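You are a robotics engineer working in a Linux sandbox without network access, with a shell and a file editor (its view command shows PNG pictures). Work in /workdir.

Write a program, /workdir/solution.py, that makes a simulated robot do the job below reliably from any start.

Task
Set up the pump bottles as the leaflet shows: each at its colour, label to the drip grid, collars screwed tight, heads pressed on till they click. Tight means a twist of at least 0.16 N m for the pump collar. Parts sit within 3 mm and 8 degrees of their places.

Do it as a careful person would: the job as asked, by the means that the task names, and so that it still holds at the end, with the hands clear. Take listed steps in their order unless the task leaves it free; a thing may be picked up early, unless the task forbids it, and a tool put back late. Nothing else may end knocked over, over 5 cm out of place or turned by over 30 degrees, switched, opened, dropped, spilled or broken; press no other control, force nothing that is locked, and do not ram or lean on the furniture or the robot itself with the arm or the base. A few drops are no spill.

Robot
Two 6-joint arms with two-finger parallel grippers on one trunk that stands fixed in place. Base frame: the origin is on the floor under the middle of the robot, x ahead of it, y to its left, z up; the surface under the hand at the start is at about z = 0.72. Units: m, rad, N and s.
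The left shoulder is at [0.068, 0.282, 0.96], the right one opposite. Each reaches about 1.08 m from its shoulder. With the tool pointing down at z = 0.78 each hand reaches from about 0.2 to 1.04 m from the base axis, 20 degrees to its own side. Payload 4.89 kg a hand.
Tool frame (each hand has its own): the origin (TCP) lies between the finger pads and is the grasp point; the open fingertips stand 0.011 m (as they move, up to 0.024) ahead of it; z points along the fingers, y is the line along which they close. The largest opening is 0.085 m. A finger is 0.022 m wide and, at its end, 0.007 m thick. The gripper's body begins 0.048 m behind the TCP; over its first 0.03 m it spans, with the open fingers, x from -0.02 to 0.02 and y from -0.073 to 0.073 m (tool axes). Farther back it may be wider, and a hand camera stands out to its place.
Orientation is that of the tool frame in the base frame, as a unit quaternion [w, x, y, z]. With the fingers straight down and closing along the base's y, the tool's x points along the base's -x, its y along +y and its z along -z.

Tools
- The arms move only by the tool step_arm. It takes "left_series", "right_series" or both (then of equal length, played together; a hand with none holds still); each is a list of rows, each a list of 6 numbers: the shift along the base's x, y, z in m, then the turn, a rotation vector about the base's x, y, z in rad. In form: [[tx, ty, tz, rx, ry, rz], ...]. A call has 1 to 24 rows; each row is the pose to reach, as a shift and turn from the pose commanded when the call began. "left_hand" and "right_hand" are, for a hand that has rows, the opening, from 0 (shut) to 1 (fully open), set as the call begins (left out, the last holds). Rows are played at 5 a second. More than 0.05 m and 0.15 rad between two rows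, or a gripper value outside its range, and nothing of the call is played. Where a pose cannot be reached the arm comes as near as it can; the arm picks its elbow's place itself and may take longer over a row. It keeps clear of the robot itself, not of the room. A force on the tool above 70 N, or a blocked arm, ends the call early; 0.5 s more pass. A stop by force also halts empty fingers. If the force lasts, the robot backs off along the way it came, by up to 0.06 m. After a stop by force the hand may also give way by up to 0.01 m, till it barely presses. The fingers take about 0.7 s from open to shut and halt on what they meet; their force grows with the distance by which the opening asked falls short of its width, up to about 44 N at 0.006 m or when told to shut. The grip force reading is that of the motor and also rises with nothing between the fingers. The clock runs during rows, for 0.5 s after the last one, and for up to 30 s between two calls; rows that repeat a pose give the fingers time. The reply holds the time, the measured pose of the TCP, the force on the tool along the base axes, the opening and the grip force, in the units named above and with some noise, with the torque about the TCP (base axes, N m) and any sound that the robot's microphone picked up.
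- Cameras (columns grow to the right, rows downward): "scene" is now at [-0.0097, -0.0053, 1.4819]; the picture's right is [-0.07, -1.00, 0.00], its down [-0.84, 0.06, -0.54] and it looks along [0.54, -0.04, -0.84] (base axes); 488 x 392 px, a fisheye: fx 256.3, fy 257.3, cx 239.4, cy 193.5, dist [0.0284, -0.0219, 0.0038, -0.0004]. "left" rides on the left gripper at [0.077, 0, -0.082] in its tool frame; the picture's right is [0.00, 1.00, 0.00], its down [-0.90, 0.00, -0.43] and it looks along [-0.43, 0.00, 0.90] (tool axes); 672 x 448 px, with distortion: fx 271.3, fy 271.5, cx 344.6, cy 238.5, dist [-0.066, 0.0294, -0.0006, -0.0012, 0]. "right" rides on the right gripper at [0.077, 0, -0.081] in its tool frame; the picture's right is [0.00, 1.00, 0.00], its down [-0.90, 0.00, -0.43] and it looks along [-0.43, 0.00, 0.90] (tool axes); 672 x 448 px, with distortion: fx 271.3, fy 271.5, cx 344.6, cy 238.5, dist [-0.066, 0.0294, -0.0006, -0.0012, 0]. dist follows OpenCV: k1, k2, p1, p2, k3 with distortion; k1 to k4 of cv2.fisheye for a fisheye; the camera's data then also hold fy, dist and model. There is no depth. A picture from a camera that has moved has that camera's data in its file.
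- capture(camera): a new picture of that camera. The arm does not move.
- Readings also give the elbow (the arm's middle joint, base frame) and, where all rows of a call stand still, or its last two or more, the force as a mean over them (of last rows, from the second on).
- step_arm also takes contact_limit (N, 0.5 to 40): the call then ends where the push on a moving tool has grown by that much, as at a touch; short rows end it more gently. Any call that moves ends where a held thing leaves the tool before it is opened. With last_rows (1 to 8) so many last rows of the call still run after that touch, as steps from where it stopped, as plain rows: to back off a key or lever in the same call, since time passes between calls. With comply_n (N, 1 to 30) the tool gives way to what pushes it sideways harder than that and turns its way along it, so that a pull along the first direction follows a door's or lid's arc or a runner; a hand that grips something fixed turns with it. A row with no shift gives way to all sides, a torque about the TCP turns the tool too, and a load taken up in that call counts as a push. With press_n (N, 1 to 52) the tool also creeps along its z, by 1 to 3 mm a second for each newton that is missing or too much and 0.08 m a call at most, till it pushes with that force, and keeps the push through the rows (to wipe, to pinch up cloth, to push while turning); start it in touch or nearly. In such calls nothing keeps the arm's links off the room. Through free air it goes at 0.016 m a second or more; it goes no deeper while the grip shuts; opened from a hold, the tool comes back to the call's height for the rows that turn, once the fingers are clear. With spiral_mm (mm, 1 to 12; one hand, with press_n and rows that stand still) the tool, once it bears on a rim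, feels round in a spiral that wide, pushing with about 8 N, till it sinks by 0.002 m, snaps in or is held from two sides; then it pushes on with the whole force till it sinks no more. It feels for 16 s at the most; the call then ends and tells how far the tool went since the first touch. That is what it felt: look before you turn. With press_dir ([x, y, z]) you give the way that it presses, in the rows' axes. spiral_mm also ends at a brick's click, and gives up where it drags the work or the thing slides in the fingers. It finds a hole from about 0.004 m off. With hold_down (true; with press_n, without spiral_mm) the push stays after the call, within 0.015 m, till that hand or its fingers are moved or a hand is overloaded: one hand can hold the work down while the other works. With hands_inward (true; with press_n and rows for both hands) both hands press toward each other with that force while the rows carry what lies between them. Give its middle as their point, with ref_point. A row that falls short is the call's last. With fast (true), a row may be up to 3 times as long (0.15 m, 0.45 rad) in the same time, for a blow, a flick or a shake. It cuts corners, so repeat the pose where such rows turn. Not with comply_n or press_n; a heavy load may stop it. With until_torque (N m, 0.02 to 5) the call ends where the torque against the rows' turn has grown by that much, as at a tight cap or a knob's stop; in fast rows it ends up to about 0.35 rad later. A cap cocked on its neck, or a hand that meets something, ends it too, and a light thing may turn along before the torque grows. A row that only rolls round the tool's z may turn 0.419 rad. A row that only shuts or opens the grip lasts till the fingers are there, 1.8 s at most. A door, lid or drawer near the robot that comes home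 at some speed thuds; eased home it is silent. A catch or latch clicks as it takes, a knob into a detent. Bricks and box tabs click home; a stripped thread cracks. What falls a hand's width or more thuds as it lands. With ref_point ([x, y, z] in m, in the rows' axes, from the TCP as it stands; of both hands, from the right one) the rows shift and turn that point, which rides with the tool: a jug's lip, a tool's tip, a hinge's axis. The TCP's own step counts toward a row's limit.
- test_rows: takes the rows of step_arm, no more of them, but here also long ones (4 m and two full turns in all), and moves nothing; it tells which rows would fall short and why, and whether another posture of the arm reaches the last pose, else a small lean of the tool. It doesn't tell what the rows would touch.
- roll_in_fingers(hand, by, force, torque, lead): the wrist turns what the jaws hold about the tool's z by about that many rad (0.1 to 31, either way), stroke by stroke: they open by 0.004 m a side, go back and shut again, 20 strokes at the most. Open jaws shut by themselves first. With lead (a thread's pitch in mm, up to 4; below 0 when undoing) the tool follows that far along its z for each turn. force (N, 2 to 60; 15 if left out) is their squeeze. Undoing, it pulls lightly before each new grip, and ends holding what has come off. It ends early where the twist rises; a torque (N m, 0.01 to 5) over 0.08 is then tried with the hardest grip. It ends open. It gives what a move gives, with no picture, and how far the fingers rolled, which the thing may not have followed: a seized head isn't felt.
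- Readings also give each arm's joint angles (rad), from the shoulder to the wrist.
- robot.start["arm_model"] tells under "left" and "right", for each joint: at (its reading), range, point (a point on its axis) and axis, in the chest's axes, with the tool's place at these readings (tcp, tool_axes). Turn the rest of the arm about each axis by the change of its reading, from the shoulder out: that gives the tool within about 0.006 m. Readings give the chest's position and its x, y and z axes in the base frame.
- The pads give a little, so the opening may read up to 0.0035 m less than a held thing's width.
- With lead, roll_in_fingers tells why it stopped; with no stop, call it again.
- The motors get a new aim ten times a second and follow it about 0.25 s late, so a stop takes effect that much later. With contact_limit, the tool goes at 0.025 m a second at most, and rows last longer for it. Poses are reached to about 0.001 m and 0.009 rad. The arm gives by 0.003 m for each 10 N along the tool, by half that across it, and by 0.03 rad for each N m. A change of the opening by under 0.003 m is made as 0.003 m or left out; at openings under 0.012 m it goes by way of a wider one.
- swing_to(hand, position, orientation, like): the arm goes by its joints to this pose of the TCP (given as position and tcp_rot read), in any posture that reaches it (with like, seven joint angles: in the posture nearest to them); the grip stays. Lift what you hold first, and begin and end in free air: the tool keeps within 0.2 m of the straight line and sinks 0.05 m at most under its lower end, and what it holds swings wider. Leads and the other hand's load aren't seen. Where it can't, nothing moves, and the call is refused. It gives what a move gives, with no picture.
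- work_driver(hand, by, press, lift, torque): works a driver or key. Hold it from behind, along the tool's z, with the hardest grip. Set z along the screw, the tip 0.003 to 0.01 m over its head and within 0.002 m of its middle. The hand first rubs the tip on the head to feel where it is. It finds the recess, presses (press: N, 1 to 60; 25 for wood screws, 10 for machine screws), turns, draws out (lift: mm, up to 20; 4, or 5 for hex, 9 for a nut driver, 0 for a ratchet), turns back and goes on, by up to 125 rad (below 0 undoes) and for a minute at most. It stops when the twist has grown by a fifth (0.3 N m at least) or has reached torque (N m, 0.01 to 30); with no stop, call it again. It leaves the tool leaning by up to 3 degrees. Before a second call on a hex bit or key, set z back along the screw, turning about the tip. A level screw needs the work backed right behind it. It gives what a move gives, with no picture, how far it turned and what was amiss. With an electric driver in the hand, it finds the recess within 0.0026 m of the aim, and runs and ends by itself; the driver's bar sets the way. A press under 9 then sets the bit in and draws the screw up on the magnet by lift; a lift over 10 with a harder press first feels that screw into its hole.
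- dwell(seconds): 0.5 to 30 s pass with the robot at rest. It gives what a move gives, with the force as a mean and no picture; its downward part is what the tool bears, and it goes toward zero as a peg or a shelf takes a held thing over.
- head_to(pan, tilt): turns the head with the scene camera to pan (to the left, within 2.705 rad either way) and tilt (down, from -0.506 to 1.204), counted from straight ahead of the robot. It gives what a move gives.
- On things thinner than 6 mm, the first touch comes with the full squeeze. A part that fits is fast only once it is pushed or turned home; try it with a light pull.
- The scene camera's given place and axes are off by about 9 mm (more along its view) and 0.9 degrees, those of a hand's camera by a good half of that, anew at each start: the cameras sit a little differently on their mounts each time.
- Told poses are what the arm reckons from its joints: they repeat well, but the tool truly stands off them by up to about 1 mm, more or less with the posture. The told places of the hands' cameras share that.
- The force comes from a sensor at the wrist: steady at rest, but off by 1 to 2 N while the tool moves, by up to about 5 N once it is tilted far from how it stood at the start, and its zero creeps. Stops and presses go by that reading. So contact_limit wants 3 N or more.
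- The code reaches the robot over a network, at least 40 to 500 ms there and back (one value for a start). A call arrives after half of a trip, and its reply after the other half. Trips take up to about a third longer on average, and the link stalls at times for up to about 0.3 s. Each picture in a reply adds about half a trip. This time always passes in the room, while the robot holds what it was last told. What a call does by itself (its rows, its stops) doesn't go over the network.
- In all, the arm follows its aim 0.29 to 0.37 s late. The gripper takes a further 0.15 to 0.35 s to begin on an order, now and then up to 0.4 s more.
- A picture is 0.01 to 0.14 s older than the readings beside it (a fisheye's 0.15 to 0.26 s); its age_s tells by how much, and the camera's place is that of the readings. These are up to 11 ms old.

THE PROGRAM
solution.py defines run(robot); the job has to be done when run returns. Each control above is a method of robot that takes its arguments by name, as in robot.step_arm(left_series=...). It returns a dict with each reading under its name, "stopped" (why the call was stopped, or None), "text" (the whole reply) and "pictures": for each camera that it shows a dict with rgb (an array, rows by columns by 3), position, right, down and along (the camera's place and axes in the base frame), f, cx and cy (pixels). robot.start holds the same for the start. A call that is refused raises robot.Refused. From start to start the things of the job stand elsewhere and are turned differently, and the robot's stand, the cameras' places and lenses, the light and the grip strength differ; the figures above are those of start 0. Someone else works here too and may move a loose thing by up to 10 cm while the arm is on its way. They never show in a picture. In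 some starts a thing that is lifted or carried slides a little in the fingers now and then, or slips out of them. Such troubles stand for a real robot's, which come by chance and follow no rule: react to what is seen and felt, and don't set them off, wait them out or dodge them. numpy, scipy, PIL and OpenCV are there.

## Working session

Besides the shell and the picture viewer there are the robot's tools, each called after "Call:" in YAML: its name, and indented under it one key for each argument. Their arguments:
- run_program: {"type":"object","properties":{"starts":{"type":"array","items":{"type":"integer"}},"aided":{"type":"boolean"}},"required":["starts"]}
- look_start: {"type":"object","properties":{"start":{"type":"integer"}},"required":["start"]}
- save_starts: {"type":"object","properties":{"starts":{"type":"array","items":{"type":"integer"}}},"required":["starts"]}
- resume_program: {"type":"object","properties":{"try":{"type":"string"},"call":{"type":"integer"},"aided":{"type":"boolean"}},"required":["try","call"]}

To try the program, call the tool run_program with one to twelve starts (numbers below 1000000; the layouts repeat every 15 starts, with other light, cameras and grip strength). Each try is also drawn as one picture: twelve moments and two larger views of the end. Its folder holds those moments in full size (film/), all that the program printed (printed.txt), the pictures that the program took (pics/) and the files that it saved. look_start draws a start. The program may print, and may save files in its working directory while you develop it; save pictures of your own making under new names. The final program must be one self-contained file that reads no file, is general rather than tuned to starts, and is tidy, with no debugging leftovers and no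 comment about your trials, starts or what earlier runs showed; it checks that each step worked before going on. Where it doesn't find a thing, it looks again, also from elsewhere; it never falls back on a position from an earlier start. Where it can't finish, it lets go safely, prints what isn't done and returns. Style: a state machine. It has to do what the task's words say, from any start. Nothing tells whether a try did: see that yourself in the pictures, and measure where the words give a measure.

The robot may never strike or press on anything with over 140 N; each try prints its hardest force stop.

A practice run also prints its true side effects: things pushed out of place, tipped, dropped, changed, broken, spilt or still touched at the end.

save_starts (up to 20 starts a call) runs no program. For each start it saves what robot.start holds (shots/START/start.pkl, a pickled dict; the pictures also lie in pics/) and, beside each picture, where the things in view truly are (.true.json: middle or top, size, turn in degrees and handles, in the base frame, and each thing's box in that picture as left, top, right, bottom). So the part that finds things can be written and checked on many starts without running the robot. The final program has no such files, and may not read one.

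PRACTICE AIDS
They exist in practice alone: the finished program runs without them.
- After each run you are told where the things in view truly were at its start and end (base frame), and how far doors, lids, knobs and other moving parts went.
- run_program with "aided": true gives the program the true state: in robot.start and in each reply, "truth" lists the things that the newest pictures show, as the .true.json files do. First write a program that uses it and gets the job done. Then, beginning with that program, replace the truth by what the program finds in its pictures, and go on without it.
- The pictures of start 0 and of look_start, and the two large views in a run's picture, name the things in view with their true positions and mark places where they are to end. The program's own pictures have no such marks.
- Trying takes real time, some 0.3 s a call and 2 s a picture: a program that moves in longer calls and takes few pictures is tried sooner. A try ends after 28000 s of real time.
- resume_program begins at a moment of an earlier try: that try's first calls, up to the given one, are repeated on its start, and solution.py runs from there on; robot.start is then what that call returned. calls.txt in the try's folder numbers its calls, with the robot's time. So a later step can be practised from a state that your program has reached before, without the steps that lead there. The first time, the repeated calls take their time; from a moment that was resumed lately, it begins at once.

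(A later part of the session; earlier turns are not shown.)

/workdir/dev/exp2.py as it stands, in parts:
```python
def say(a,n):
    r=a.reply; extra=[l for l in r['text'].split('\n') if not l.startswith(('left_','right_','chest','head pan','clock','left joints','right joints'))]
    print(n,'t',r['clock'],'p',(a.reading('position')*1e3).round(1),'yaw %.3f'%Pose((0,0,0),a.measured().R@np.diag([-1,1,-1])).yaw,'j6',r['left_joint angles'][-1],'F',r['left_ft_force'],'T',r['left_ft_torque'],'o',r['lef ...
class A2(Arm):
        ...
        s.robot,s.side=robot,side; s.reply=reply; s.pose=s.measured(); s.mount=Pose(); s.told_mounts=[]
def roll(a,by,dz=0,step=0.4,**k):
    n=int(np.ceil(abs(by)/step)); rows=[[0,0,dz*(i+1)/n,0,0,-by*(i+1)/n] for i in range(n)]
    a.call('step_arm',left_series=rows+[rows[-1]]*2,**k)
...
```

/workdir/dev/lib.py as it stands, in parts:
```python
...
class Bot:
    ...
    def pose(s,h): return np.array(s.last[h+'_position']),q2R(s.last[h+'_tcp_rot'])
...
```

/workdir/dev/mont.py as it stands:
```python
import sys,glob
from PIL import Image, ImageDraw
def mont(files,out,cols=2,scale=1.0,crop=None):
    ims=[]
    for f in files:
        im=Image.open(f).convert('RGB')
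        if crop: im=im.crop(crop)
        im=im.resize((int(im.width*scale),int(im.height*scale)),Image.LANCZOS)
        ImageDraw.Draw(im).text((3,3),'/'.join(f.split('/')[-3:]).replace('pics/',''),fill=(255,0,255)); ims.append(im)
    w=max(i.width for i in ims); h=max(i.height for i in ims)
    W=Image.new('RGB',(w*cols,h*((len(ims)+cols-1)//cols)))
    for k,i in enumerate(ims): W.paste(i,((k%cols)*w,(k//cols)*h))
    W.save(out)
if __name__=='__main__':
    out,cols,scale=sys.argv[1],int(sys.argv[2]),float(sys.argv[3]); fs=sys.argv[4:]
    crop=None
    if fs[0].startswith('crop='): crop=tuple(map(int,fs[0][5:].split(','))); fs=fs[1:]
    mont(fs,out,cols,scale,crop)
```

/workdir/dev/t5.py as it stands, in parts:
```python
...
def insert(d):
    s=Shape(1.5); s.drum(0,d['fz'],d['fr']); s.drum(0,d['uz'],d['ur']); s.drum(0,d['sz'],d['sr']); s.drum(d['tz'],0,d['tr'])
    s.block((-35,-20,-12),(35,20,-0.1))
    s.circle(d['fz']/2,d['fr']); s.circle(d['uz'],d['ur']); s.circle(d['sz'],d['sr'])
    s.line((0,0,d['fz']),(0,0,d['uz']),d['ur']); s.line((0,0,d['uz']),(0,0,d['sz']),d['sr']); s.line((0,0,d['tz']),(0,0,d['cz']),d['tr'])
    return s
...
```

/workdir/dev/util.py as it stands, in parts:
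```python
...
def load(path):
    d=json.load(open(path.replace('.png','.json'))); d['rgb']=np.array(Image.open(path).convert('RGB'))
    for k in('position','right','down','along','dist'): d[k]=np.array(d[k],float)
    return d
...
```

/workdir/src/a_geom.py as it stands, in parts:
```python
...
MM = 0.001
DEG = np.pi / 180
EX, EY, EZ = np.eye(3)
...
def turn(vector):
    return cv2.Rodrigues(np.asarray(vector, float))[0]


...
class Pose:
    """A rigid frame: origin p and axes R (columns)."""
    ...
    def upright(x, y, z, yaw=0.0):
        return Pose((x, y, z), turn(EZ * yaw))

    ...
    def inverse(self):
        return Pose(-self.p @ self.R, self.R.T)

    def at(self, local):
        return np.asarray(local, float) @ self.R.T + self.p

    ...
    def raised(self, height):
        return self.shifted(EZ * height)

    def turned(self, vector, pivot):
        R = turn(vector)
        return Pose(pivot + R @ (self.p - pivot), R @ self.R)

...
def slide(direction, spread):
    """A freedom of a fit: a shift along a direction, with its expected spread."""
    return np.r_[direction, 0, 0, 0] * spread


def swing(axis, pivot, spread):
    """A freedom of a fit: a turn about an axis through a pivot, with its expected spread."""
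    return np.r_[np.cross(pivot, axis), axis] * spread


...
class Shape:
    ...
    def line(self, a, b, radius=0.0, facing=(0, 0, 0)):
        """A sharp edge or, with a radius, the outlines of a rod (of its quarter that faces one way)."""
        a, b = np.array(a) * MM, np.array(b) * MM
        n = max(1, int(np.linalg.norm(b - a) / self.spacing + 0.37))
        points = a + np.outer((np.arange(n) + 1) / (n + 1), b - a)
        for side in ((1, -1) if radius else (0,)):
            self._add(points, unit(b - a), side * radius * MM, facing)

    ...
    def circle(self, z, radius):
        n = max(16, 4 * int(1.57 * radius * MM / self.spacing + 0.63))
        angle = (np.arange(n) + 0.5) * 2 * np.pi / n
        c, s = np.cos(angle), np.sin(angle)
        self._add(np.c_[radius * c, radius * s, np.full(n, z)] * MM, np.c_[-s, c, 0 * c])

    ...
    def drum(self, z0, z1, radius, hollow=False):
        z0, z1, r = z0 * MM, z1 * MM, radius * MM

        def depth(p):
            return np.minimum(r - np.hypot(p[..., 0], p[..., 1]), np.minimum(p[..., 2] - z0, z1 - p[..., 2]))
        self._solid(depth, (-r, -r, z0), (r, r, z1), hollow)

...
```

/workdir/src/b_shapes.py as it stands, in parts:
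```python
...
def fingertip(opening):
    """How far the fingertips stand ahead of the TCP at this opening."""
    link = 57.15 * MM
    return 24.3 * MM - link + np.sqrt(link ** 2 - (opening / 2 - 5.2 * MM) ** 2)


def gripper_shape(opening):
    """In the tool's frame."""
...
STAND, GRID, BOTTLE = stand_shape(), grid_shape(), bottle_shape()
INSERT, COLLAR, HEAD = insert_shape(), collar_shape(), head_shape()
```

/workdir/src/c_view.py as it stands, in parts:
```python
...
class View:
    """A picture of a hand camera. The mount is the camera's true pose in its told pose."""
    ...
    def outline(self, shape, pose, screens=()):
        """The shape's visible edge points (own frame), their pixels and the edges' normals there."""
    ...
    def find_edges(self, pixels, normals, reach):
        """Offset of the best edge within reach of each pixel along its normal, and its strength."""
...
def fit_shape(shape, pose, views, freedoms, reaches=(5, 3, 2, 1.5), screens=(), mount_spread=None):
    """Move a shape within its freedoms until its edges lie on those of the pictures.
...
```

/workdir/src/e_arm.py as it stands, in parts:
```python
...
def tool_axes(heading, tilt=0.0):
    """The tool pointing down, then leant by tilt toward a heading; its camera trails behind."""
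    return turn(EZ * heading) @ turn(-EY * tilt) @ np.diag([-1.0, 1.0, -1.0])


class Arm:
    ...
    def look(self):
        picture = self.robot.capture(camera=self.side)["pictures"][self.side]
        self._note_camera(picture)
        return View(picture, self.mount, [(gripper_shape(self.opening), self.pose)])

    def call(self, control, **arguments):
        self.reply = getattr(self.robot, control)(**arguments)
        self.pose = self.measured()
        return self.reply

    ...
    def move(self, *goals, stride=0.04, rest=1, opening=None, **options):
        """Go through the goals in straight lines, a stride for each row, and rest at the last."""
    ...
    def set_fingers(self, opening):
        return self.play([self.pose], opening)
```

```bash
cd /workdir; head -22 runs/010_start13/printed.txt | cut -c1-230
```

```text
start t 180.1 p [771.1 169.6 867.3] yaw -0.441 j6 -0.281 F [-1.4, 0.9, -0.6] T [-0.13, -0.21, 0.02] o 0.0312 g 38.0 
roll 2.31 t 183.7 p [770.8 169.9 866. ] yaw -2.753 j6 -2.595 F [-1.3, 0.2, 2.0] T [-0.01, -0.18, 0.05] o 0.0312 g 37.8 
regrip t 190.6 p [770.8 169.7 867.8] yaw 2.439 j6 2.599 F [-0.3, 0.2, -0.8] T [-0.03, -0.04, 0.0] o 0.0312 g 37.6 
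roll 7.52 t 196.4 p [771.  169.7 865.1] yaw -2.763 j6 -2.604 F [-1.1, 0.6, -0.6] T [-0.05, -0.17, 0.03] o 0.0312 g 38.0 
regrip t 203.4 p [770.8 169.3 865. ] yaw 2.441 j6 2.602 F [-1.2, -0.3, -0.4] T [0.03, -0.16, 0.01] o 0.0317 g 37.9 
roll 12.72 t 209.1 p [771.  169.9 862.4] yaw -2.755 j6 -2.597 F [-0.8, 0.8, 2.0] T [-0.07, -0.17, 0.02] o 0.0317 g 37.9 
regrip t 216.6 p [771.  169.6 862.4] yaw 2.439 j6 2.597 F [-0.9, 0.5, 0.5] T [-0.08, -0.12, -0.01] o 0.0319 g 37.7 
roll 17.92 t 222.4 p [770.8 169.6 859.9] yaw -2.765 j6 -2.608 F [0.4, 0.8, 2.0] T [-0.08, -0.03, 0.03] o 0.0319 g 37.8 
regrip t 229.9 p [770.5 169.5 859.7] yaw 2.439 j6 2.599 F [-0.6, 0.5, -1.4] T [-0.08, -0.07, -0.01] o 0.0319 g 37.6 
roll 18.98 t 231.3 p [770.6 169.7 859.6] yaw 1.384 j6 1.545 F [0.4, 0.4, 0.0] T [-0.13, -0.07, -0.4] o 0.0312 g 37.5 ['stopped in row 4 (left hand): the torque grew by the amount asked; the commanded pose is now the measured one']
open t 232.9 p [770.5 169.7 859.6] yaw 1.409 j6 1.571 F [-0.8, 0.7, -0.6] T [-0.1, -0.12, 0.01] o 0.0425 g 0.0 
regrip t 236.3 p [770.4 169.7 859.6] yaw 1.333 j6 1.494 F [-0.1, 0.1, -1.2] T [-0.02, -0.02, 0.01] o 0.0317 g 37.3 
press t 237.8 p [770.7 169.6 859.5] yaw 1.333 j6 1.494 F [-1.0, 0.4, 6.3] T [0.0, 0.09, 0.01] o 0.0317 g 37.1 
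fine 0 t 239.2 p [771.1 169.5 859.5] yaw 1.307 j6 1.47 F [-1.1, 0.6, 7.4] T [-0.05, 0.02, 0.03] o 0.0317 g 37.7 
fine 1 t 240.6 p [770.6 169.4 859.5] yaw 1.283 j6 1.445 F [-0.8, 1.7, 7.0] T [-0.07, 0.04, 0.09] o 0.0317 g 37.6 
fine 2 t 242.0 p [770.7 169.5 859.5] yaw 1.264 j6 1.426 F [-1.5, 1.4, 7.3] T [-0.14, 0.07, 0.5] o 0.0317 g 37.7 
fine 3 t 243.4 p [770.9 169.5 859.4] yaw 1.235 j6 1.398 F [-1.9, 1.2, 7.0] T [-0.13, 0.04, 0.53] o 0.0317 g 38.1 
fine 4 t 244.7 p [770.6 169.5 859.3] yaw 1.205 j6 1.368 F [-0.9, 1.9, 7.4] T [-0.17, -0.12, 0.5] o 0.0319 g 37.7 
fine 5 t 246.2 p [770.9 169.5 859.1] yaw 1.172 j6 1.333 F [-2.2, 1.8, 7.0] T [-0.2, -0.01, 0.48] o 0.0319 g 37.9 
fine 6 t 247.6 p [770.7 169.4 858.8] yaw 1.141 j6 1.304 F [-0.4, 0.9, 6.7] T [-0.01, -0.04, 0.44] o 0.0319 g 37.5 
fine 7 t 249.0 p [771.  169.4 858.7] yaw 1.110 j6 1.272 F [-1.6, 0.1, 5.2] T [0.0, -0.07, 0.44] o 0.0319 g 38.1 
fine 8 t 250.4 p [771.1 169.7 858.6] yaw 1.079 j6 1.239 F [-1.6, 0.0, 5.2] T [0.0, -0.09, 0.41] o 0.0323 g 38.0 
```

```bash
cd /workdir && sed -n 23,26p runs/010_start13/printed.txt | cut -c1-150; cat > dev/base.py <<'E'
import sys,glob,os,json,pickle,time
sys.path.insert(0,'/workdir/dev')
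for _f in sorted(glob.glob('/workdir/src/[a-e]_*.py')): exec(open(_f).read())
from util import load,save
def fmt(p): return '%s yaw %.2f lean %.2f'%((p.p*1e3).round(2),p.yaw/DEG,p.lean/DEG)
CAM=Pose([0.07675,0,-0.0814],Rotation.from_matrix(np.array([[0,1,0],[-0.9026,0,-0.4305],[-0.4305,0,0.9026]]).T).as_matrix())
def mkview(path,mount=Pose(),w=0.085):
    v=View(load(path),mount); v.screens=[(gripper_shape(w),v.told@CAM.inverse())]; return v
def tile(ims,cols):
    h=max(i.shape[0] for i in ims); w=max(i.shape[1] for i in ims); rows=(len(ims)+cols-1)//cols
    W=np.zeros((rows*h,cols*w,3),'u1')
    for k,i in enumerate(ims): W[(k//cols)*h:(k//cols)*h+i.shape[0],(k%cols)*w:(k%cols)*w+i.shape[1]]=i
    return W
def draw(view,items,scale=3,crop=None):
    im=cv2.resize(view.rgb.astype('u1'),None,fx=scale,fy=scale,interpolation=cv2.INTER_CUBIC); allp=[]
    for it in items:
        pts,px,nr=view.outline(it[0],it[1],it[2] if len(it)>2 else ())
        if not len(px): continue
        allp.append(px); off,st=view.find_edges(px,nr,1.5)
        for p,o,s in zip(px,off,st):
            q=(p+0.5)*scale-0.5
            cv2.circle(im,(int(q[0]*8),int(q[1]*8)),7,(0,255,0) if abs(o)<0.8 and s>7 else (255,0,0),-1,cv2.LINE_AA,3)
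    if crop=='auto' and allp:
        a=np.vstack(allp); lo=np.maximum(a.min(0)-12,0).astype(int); hi=(a.max(0)+12).astype(int); crop=(*lo,*hi)
    if crop is not None and crop!='auto': im=im[crop[1]*scale:crop[3]*scale,crop[0]*scale:crop[2]*scale]
    return im
M13=Pose(np.array([-1.46,1.66,-3.3])*MM,turn(np.array([-0.18,-0.06,-0.89])*DEG))
E
cat > dev/t8.py <<'E'
exec(open('/workdir/dev/base.py').read())
for f in sorted(glob.glob('runs/010_start13/pics/*left.png')):
    v=mkview(f,M13,0.032); best=None
    piv=np.array([0.771,0.17,0.72])
    for a in np.arange(-16,5,1.0):
        S=Pose.upright(0.7103,0.115,0.72,-114.9*DEG).turned(EZ*a*DEG,piv)
        ft=fit_shape(STAND,S,[v],[slide(EX,2*MM),slide(EY,2*MM),swing(EZ,piv,1*DEG)],(3,2,1.5))
        if best is None or ft.support>best.support: best=ft
    print(f[-12:],fmt(best.pose),best.count,round(best.support,2))
E
python3 dev/t8.py; python3 dev/mont.py dev/m1.png 3 0.9 $(ls runs/010_start13/pics/*left.png | sed -n '1p;4,11p')
```

```text
fine 9 t 251.8 p [770.8 169.6 858.5] yaw 1.056 j6 1.216 F [-0.6, 1.2, 4.8] T [-0.06, -0.09, 0.39] o 0.0323 g 37.6 
fine 10 t 253.3 p [771.2 169.5 858.4] yaw 1.019 j6 1.18 F [-2.3, 1.0, 5.6] T [-0.09, -0.23, 0.35] o 0.0323 g 38.0 
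fine 11 t 254.7 p [770.8 169.4 858.3] yaw 0.984 j6 1.147 F [0.0, 1.2, 5.3] T [-0.08, -0.05, 0.33] o 0.0323 g 37.3 
fine 12 t 256.0 p [770.9 169.3 858.3] yaw 0.959 j6 1.121 F [-1.8, 1.3, 5.2] T [-0.12, -0.09, 0.33] o 0.0323 g 37.7 
156_left.png [710.63 114.73 720.  ] yaw -114.85 lean 0.00 609 0.77
159_left.png [710.38 115.04 720.  ] yaw -114.91 lean 0.00 372 0.58
165_left.png [710.4  115.11 720.  ] yaw -114.97 lean 0.00 372 0.54
171_left.png [710.27 114.9  720.  ] yaw -114.94 lean 0.00 372 0.54
177_left.png [710.37 114.92 720.  ] yaw -114.94 lean 0.00 363 0.54
183_left.png [705.89 119.37 720.  ] yaw -119.46 lean 0.00 442 0.63
187_left.png [705.7 119.2 720. ] yaw -119.54 lean 0.00 427 0.65
195_left.png [706.02 119.33 720.  ] yaw -119.60 lean 0.00 411 0.67
201_left.png [705.74 119.38 720.  ] yaw -119.62 lean 0.00 398 0.66
208_left.png [705.7  119.32 720.  ] yaw -119.63 lean 0.00 389 0.68
214_left.png [705.75 119.64 720.  ] yaw -119.61 lean 0.00 392 0.71
221_left.png [703.13 124.32 720.  ] yaw -122.77 lean 0.00 421 0.67
227_left.png [702.87 125.05 720.  ] yaw -123.44 lean 0.00 435 0.66
```

View /workdir/dev/m1.png

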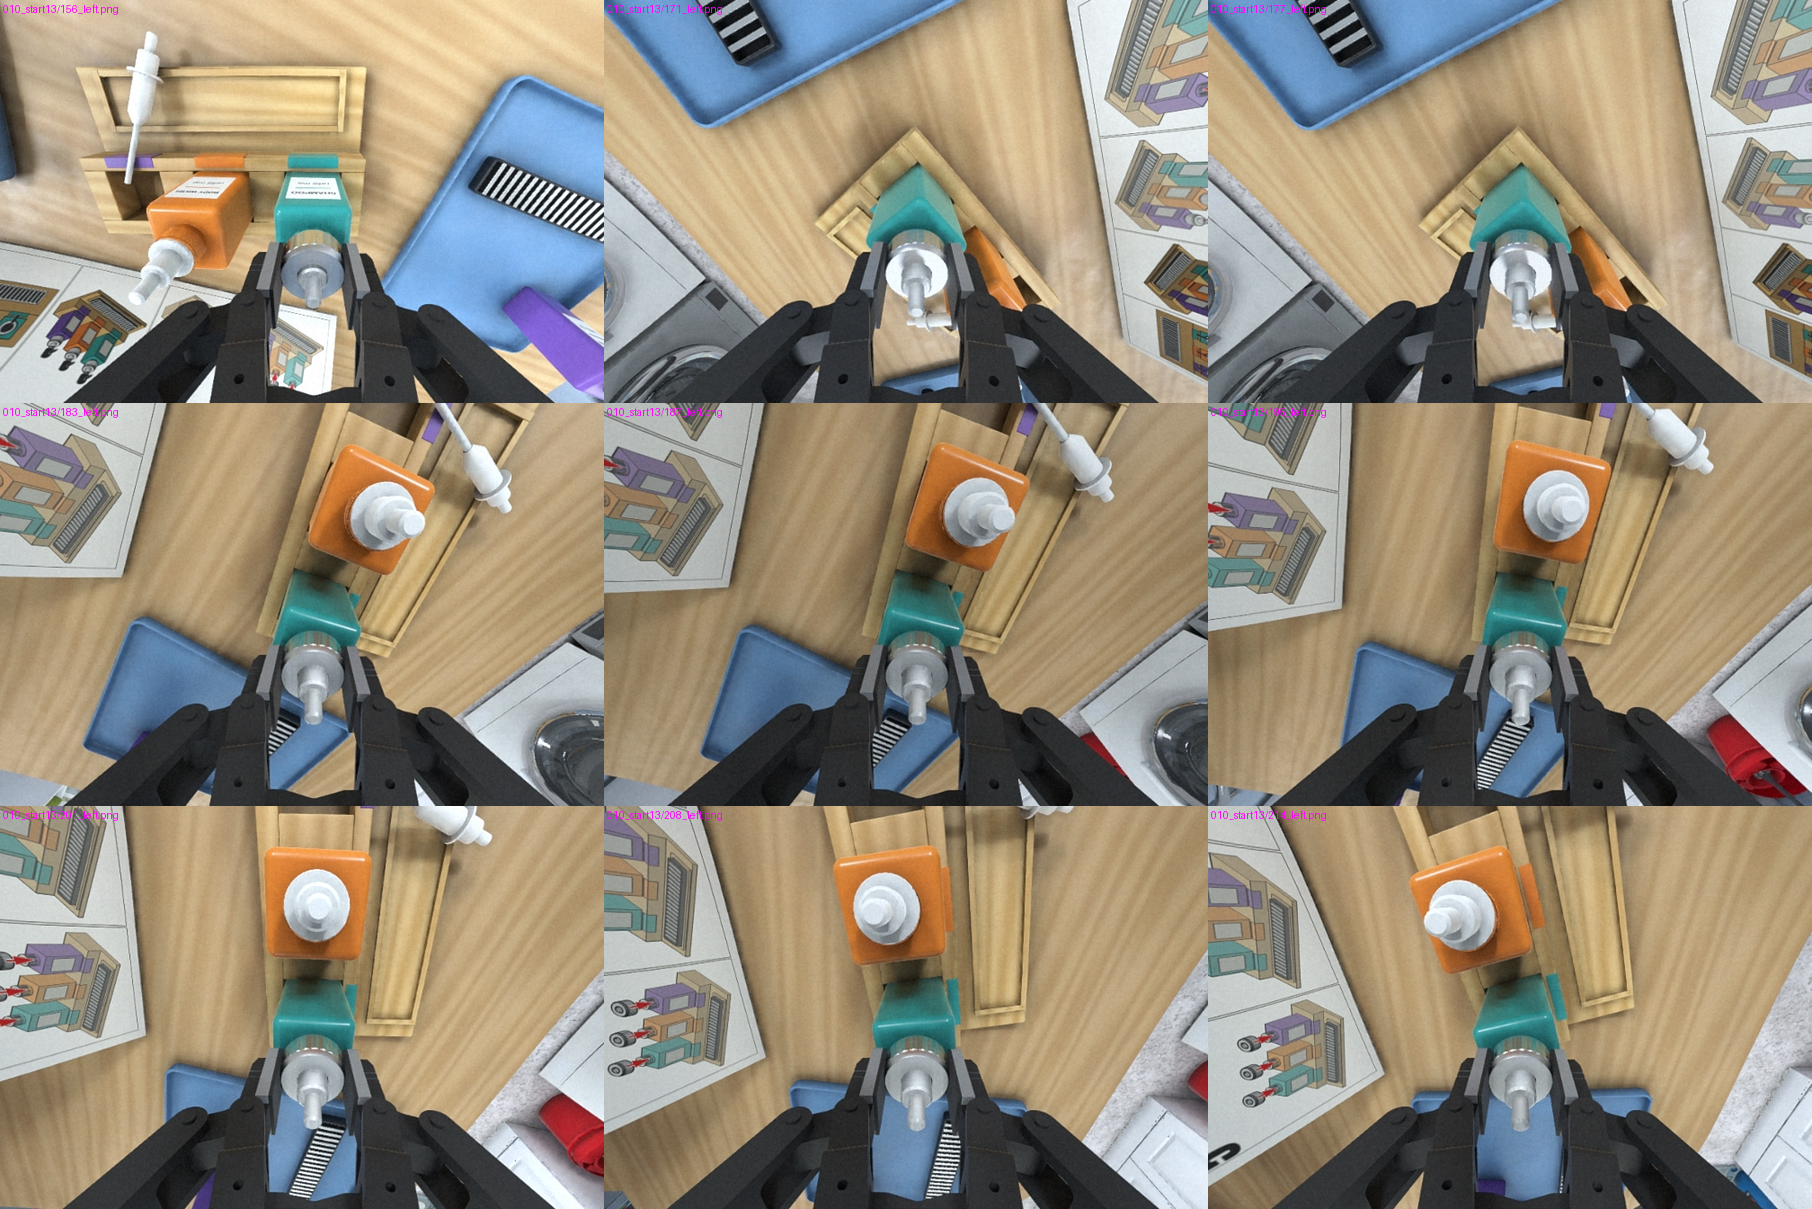

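```bash
cd /workdir && python3 - <<'E'
s=open('dev/exp2.py').read()
s=s[:s.index('def roll')]+'''
def fmt(p): return '%s yaw %.2f lean %.2f'%((p.p*1e3).round(2),p.yaw/DEG,p.lean/DEG)
def pump():
    s=Shape(1.5)
    s.drum(103.3,120.3,15.15); s.circle(120.3,15.15)
    for b,t,r in((120.3,131.6,7.05),(131.6,145.7,3.5)):
        s.drum(b,t,r); s.circle(t,r); s.line((0,0,b),(0,0,t),r)
    return s
def run(robot):
    a=A2(robot,'left',robot.dwell(seconds=0.5)); say(a,'start')
    a.mount=Pose(np.array([-1.46,1.66,-3.3])*MM,turn(np.array([-0.18,-0.06,-0.89])*DEG))
    a.look(); a.look(); a.look()
    inh=a.pose.inverse()@Pose.upright(*(a.pose.p-EZ*(fingertip(0.021)+0.002)),-114.9*DEG)
    a.move(a.pose.raised(0.015)); v=a.look(); H=a.pose@inh; T=a.pose
    f=fit_shape(HEAD,H,[v],[slide(T.R[:,0],2*MM),slide(T.R[:,1],.5*MM),slide(EZ,1*MM),swing(EZ,H.p,2*DEG)]); print('head',fmt(f.pose),f.support); inh=T.inverse()@f.pose
    P=pump(); best=None
    for dx in(-3,0,3):
        for dy in(-3,0,3):
            B=Pose.upright(0.771+dx*MM,0.1697+dy*MM,0.7314,-115*DEG)
            f=fit_shape(P,B,[v],[slide(EX,3*MM),slide(EY,3*MM)],screens=[(HEAD,T@inh)])
            if best is None or f.support>best.support: best=f
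    print('pump',fmt(best.pose),best.support,best.count)
    top=Pose(best.pose.at((0,0,0.1457)),best.pose.R); g=top@inh.inverse()
    a.move(g.raised(0.005),rest=2); a.look(); a.move(g.raised(-0.012),stride=0.002,contact_limit=4); say(a,'down'); print('rel',(a.pose.p-g.p)*1e3); a.look()
    for i in range(3):
        a.call('step_arm',left_series=[[0,0,-0.0015,0,0,0]]*3); say(a,'push'); print('rel',(a.pose.p-g.p)*1e3)
    a.look()
    a.call('step_arm',left_series=[[0,0,0.003,0,0,0]]*3); say(a,'ease')
    a.set_fingers(0.04); say(a,'open'); a.move(a.pose.raised(0.03)); v=a.look()
    f=fit_shape(HEAD,top.raised(-0.005),[v],[slide(EX,.5*MM),slide(EY,.5*MM),slide(EZ,5*MM),swing(EZ,top.p,2*DEG)],(8,5,3,2,1.5)); print('head',fmt(top.inverse()@f.pose),f.support)
    a.set_fingers(0); g=Pose(top.p+EZ*fingertip(0),g.R)
    a.move(g.raised(0.022)); a.move(g.raised(0.0),stride=0.002,contact_limit=4); say(a,'touch'); print('rel',(a.pose.p-g.p)*1e3)
    for i in range(11):
        a.call('step_arm',left_series=[[0,0,-0.0015,0,0,0]]*3); say(a,'push'); print('rel',(a.pose.p-g.p)*1e3)
        if i%4==3: a.look()
    a.call('step_arm',left_series=[[0,0,0.02,0,0,0]]*3); say(a,'ease')
    a.move(g.raised(0.022)); a.move(g.raised(0.0),stride=0.002,contact_limit=4); say(a,'touch'); print('rel',(a.pose.p-g.p)*1e3)
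    a.move(g.raised(0.03)); a.set_fingers(0.05); v=a.look()
    f=fit_shape(HEAD,top.raised(-0.008),[v],[slide(EX,.5*MM),slide(EY,.5*MM),slide(EZ,5*MM),swing(EZ,top.p,2*DEG)],(8,5,3,2,1.5)); print('head',fmt(top.inverse()@f.pose),f.support)
'''
open('dev/exp3.py','w').write(s)
E
cat src/a_geom.py src/b_shapes.py src/c_view.py src/e_arm.py dev/exp3.py > solution.py
```

```text
(no output)
```

Call:
resume_program:
  try: "008_start13"
  call: 183
  aided: true

```text
start 13: the program ran to its end; ended at 495 s after 40 calls; force stops 0; side effects: none; picture: runs/011_start13/film.png
truly, at the start (base frame, m): bamboo bottle stand middle [0.71, 0.115, 0.74], turned -115.0 degrees; teal bottle middle [0.975, 0.305, 0.781], turned -135.0 degrees; pump insert middle [0.568, -0.101, 0.786], turned -135.0 degrees; orange bottle middle [0.924, 0.253, 0.781], turned -135.0 degrees; pump insert middle [0.522, -0.147, 0.786], turned -135.0 degrees; purple bottle middle [1.026, 0.357, 0.781], turned -135.0 degrees; pump insert middle [0.476, -0.193, 0.786], turned -135.0 degrees; drip grid middle [0.889, 0.389, 0.731], turned -135.0 degrees; pump collar middle [0.506, -0.035, 0.732], turned -135.0 degrees; pump head middle [0.45, 0.021, 0.733], turned -135.0 degrees; pump collar middle [0.458, -0.083, 0.732], turned -135.0 degrees; pump head middle [0.402, -0.027, 0.733], turned -135.0 degrees; pump collar middle [0.41, -0.131, 0.732], turned -135.0 degrees; pump head middle [0.354, -0.075, 0.733], turned -135.0 degrees; pump bottle leaflet middle [0.884, -0.096, 0.853], turned -130.0 degrees; pump parts tray middle [0.462, -0.087, 0.766], turned -135.0 degrees
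truly, at the end (base frame, m): bamboo bottle stand middle [0.709, 0.12, 0.74], turned -121.0 degrees; teal bottle middle [0.776, 0.167, 0.789], turned -121.0 degrees; orange bottle middle [0.737, 0.103, 0.789], turned -120.0 degrees; pump insert middle [0.737, 0.103, 0.819], turned -138.0 degrees; purple bottle middle [1.026, 0.356, 0.781], turned -139.0 degrees; pump insert middle [0.646, 0.085, 0.752], turned -115.0 degrees; drip grid middle [0.89, 0.389, 0.731], turned -135.0 degrees; pump collar middle [0.776, 0.167, 0.842], turned -149.0 degrees; pump head middle [0.765, 0.173, 0.872], turned -114.0 degrees; pump collar middle [0.737, 0.103, 0.842], turned -145.0 degrees; pump head middle [0.402, -0.027, 0.733], turned -135.0 degrees; pump collar middle [0.695, 0.046, 0.748], turned 86.0 degrees; pump head middle [0.354, -0.075, 0.733], turned -135.0 degrees; pump bottle leaflet middle [0.884, -0.096, 0.853], turned -130.0 degrees; empty bottle tray middle [0.932, 0.347, 0.728], turned -135.0 degrees; pump parts tray middle [0.462, -0.087, 0.766], turned -135.0 degrees
t 471.4 p [772.8 168.4 917.3] yaw -0.448 j6 -0.279 F [-1.2, 0.2, 0.7] T [-0.01, -0.13, 0.02] o 0.0 g 30.3 ["stopped in row 7 (left hand): the force on the tool changed by as much as was asked; the commanded pose now lies on the row's line, as far along as the tool got"]
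rel [-0.06963848  0.02306904 16.1370621 ]
push t 472.8 p [772.9 168.4 917.2] yaw -0.448 j6 -0.279 F [-1.4, 0.3, 2.7] T [0.0, -0.11, 0.01] o 0.0 g 30.5 
rel [ 0.03036152  0.02306904 16.0370621 ]
push t 474.2 p [773.  168.4 917. ] yaw -0.448 j6 -0.279 F [-1.6, 0.4, 4.8] T [-0.02, -0.1, 0.02] o 0.0 g 30.3 
rel [ 0.13036152  0.02306904 15.8370621 ]
push t 475.6 p [773.2 168.3 916.9] yaw -0.448 j6 -0.279 F [-1.9, 0.5, 6.5] T [-0.02, -0.09, 0.01] o 0.0 g 30.1 
rel [ 0.33036152 -0.07693096 15.7370621 ]
push t 476.9 p [773.3 168.3 916.4] yaw -0.448 j6 -0.279 F [-3.2, 0.4, 10.3] T [0.0, -0.11, 0.01] o 0.0 g 28.3 
rel [ 0.43036152 -0.07693096 15.2370621 ]
push t 478.5 p [773.2 168.3 916.2] yaw -0.448 j6 -0.279 F [-3.2, 0.1, 12.4] T [0.06, -0.08, 0.01] o 0.0 g 28.2 
rel [ 0.33036152 -0.07693096 15.0370621 ]
push t 479.9 p [773.3 168.2 916.1] yaw -0.446 j6 -0.279 F [-4.2, 0.7, 14.3] T [0.03, -0.08, 0.03] o 0.0 g 28.4 
rel [ 0.43036152 -0.17693096 14.9370621 ]
push t 481.2 p [772.8 168.5 915.7] yaw -0.448 j6 -0.281 F [-4.9, 0.0, 17.7] T [0.04, -0.03, 0.0] o 0.0 g 28.0 
rel [-0.06963848  0.12306904 14.5370621 ]
push t 482.6 p [772.5 168.3 915.5] yaw -0.446 j6 -0.279 F [-4.3, 1.5, 19.4] T [0.03, -0.04, 0.02] o 0.0 g 27.6 
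rel [-0.36963848 -0.07693096 14.3370621 ]
push t 484.1 p [772.7 168.1 915.4] yaw -0.448 j6 -0.279 F [-5.8, 1.5, 21.7] T [0.01, 0.01, 0.01] o 0.0 g 28.0 
rel [-0.16963848 -0.27693096 14.2370621 ]
push t 485.5 p [772.8 168.  915.3] yaw -0.448 j6 -0.279 F [-6.5, 1.4, 23.5] T [0.03, 0.01, 0.02] o 0.0 g 27.7 
rel [-0.06963848 -0.37693096 14.1370621 ]
push t 486.9 p [772.7 168.3 915.2] yaw -0.448 j6 -0.281 F [-7.5, 1.1, 27.1] T [-0.01, 0.04, -0.01] o 0.0 g 27.8 
rel [-0.16963848 -0.07693096 14.0370621 ]
ease t 488.3 p [772.6 168.5 920.4] yaw -0.446 j6 -0.279 F [-0.7, -0.2, -1.0] T [0.04, -0.13, 0.02] o 0.0 g 30.5 
touch t 491.5 p [772.7 168.4 916.5] yaw -0.438 j6 -0.271 F [-0.7, 0.1, 0.3] T [-0.01, -0.11, 0.01] o 0.0 g 30.4 ["stopped in row 7 (left hand): the force on the tool changed by as much as was asked; the commanded pose now lies on the row's line, as far along as the tool got"]
rel [-0.16963848  0.02306904 15.3370621 ]
head [  0.04  -0.03 -10.13] yaw -1.09 lean 0.00 0.5242718446601942
```

```bash
cd /workdir; head -24 runs/011_start13/printed.txt | cut -c1-200; python3 dev/mont.py dev/m1.png 4 1.6 crop=210,160,480,448 $(ls runs/011_start13/pics/*left.png | tail -8)
```

```text
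start t 452.5 p [771.6 170.  910.1] yaw -0.438 j6 -0.272 F [-1.6, -0.4, 0.4] T [0.07, -0.26, 0.01] o 0.0209 g 38.0 
head [770.97 170.42 898.6 ] yaw -114.65 lean 0.00 0.6774193548387096
pump [772.87 168.38 731.4 ] yaw -115.00 lean 0.00 0.5466666666666666 75
down t 457.8 p [773.3 167.1 903.1] yaw -0.448 j6 -0.278 F [-1.5, -0.7, 1.1] T [0.12, -0.23, 0.01] o 0.0209 g 37.7 ["stopped in row 6 (left hand): the force on the tool changed by as much as was asked;
rel [-0.09053674 -0.95648183 -0.09792463]
push t 459.3 p [773.3 167.5 903.1] yaw -0.448 j6 -0.279 F [-1.5, -0.9, 3.8] T [0.07, -0.23, 0.02] o 0.0209 g 37.7 
rel [-0.09053674 -0.55648183 -0.09792463]
push t 460.7 p [773.5 167.3 903. ] yaw -0.448 j6 -0.279 F [-1.9, -0.9, 5.6] T [0.09, -0.25, 0.01] o 0.0209 g 37.7 
rel [ 0.10946326 -0.75648183 -0.19792463]
push t 462.0 p [773.6 167.2 903. ] yaw -0.448 j6 -0.278 F [-2.5, -0.6, 7.7] T [0.08, -0.26, 0.01] o 0.0209 g 37.9 
rel [ 0.20946326 -0.85648183 -0.19792463]
ease t 463.6 p [773.2 167.5 903.1] yaw -0.448 j6 -0.279 F [-1.2, -0.7, 3.8] T [0.05, -0.24, 0.01] o 0.0209 g 37.8 
open t 465.4 p [773.2 167.4 903.1] yaw -0.448 j6 -0.278 F [-1.3, -0.5, -0.3] T [0.07, -0.23, 0.01] o 0.04 g 0.0 
head [  0.49   0.02 -11.62] yaw -0.11 lean 0.00 0.5
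touch t 471.4 p [772.8 168.4 917.3] yaw -0.448 j6 -0.279 F [-1.2, 0.2, 0.7] T [-0.01, -0.13, 0.02] o 0.0 g 30.3 ["stopped in row 7 (left hand): the force on the tool changed by as much as was asked; t
rel [-0.06963848  0.02306904 16.1370621 ]
push t 472.8 p [772.9 168.4 917.2] yaw -0.448 j6 -0.279 F [-1.4, 0.3, 2.7] T [0.0, -0.11, 0.01] o 0.0 g 30.5 
rel [ 0.03036152  0.02306904 16.0370621 ]
push t 474.2 p [773.  168.4 917. ] yaw -0.448 j6 -0.279 F [-1.6, 0.4, 4.8] T [-0.02, -0.1, 0.02] o 0.0 g 30.3 
rel [ 0.13036152  0.02306904 15.8370621 ]
push t 475.6 p [773.2 168.3 916.9] yaw -0.448 j6 -0.279 F [-1.9, 0.5, 6.5] T [-0.02, -0.09, 0.01] o 0.0 g 30.1 
rel [ 0.33036152 -0.07693096 15.7370621 ]
push t 476.9 p [773.3 168.3 916.4] yaw -0.448 j6 -0.279 F [-3.2, 0.4, 10.3] T [0.0, -0.11, 0.01] o 0.0 g 28.3 
rel [ 0.43036152 -0.07693096 15.2370621 ]
```

View /workdir/dev/m1.png

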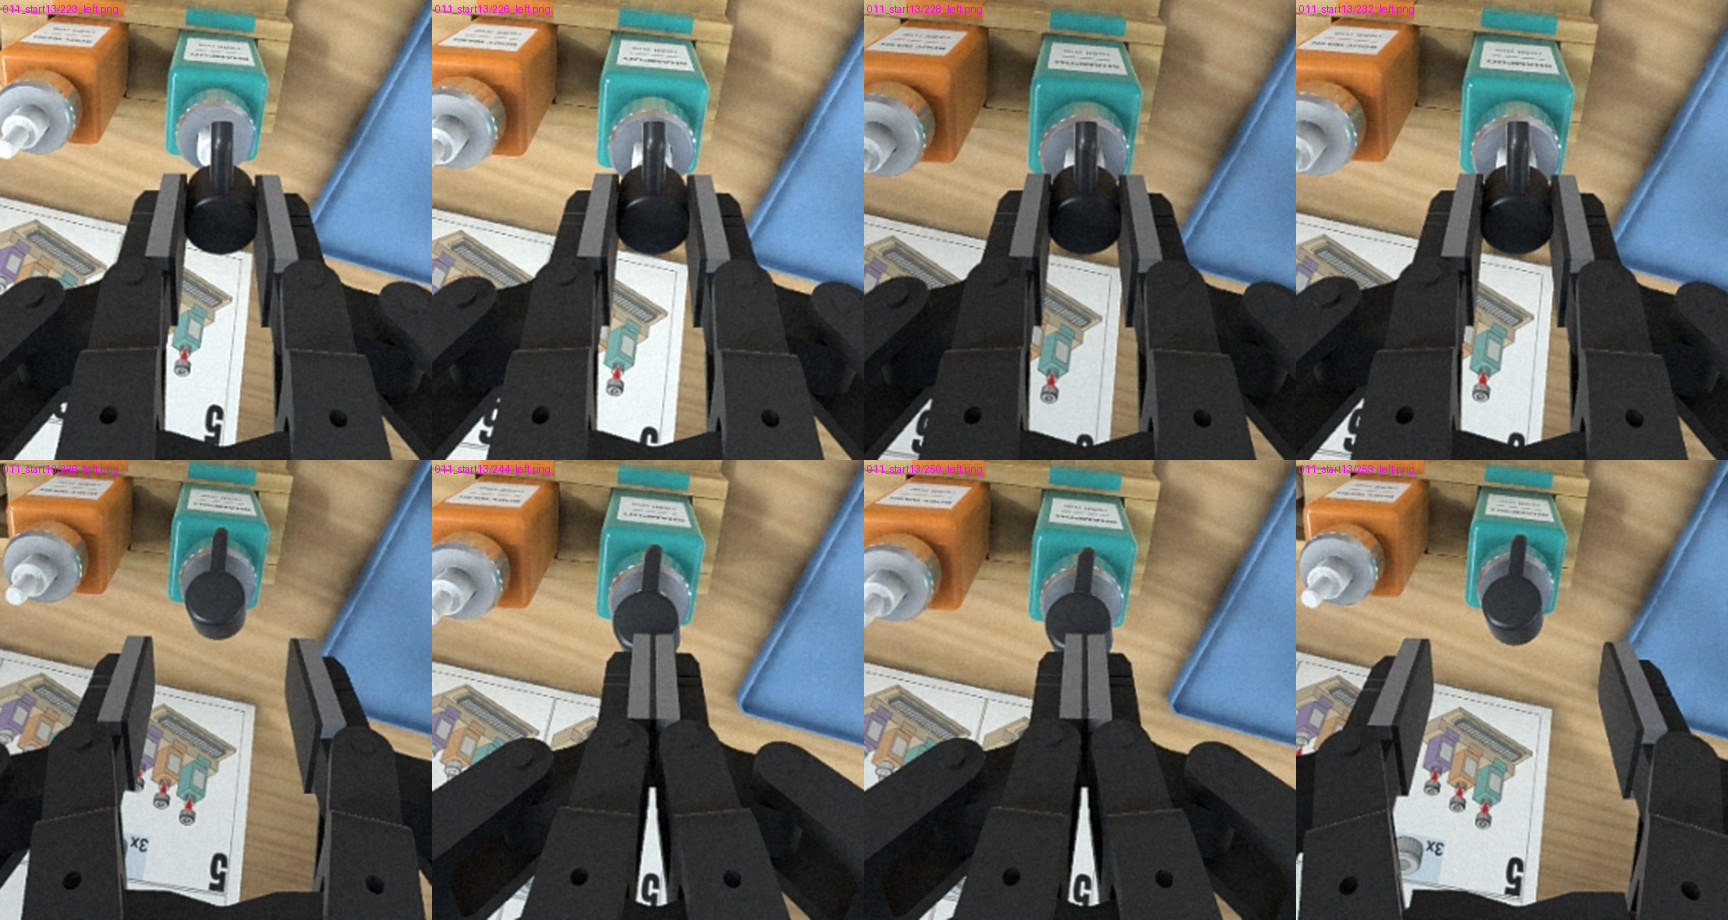

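```bash
cd /workdir && cat > dev/exp4.py <<'E'
exec_marker=None
def truth(robot):
    T={}
    for t in robot.start['truth']: T.setdefault(t['name'],[]).append(t)
    return T
def run(robot):
    a=Arm(robot,'left'); T=truth(robot)
    r=Arm(robot,'right'); r.move(Pose([*r.pose.p[:2],1.1],r.pose.R),Pose([0.35,-0.55,1.1],r.pose.R))
    base=np.array([0.06,0.42,0])
    a.move(Pose([*a.pose.p[:2],1.08],a.pose.R))
    for rad,tilt,azs in((0.58,0,(5,-25,-55)),(0.78,15,(-55,-25,5))):
        for az in azs:
            az*=DEG
            a.move(Pose(base+[rad*np.cos(az),rad*np.sin(az),1.08],tool_axes(az,tilt*DEG)),rest=2); a.look(); print(a.reply['stopped'],a.reply['left_joint angles'],'reach' in a.reply['text'])
    def vp(t,az,tilt,d,up=8):
        R=tool_axes(az,tilt); c=Pose((0,0,0),R)@a.told_mount; ax=c.R@np.array([0,-np.sin(up*DEG),np.cos(up*DEG)])
        return Pose(np.array(t)-ax*d-c.p,R)
    t=T['bamboo bottle stand'][0]; S=Pose.upright(*t['centre'][:2],0.72,t['yaw']*DEG)
    for az,tilt in((70,0),(0,25),(-65,0),(0,-10)):
        a.move(vp(S.at((0,0,0.025)),S.yaw+(90+az)*DEG,tilt*DEG,0.24),rest=2); a.look(); print(a.pose.p,'reach' in a.reply['text'])
    a.move(a.pose.raised(0.08))
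    c=np.mean([t['centre'] for t in T['pump collar']],0)
    a.move(vp(c,-45*DEG,0,0.3),rest=2); a.look()
    a.move(vp((0.93,0.3,0.76),0,15*DEG,0.3),rest=2); a.look()
E
cat src/a_geom.py src/b_shapes.py src/c_view.py src/e_arm.py dev/exp4.py > solution.py
```

```text
(no output)
```

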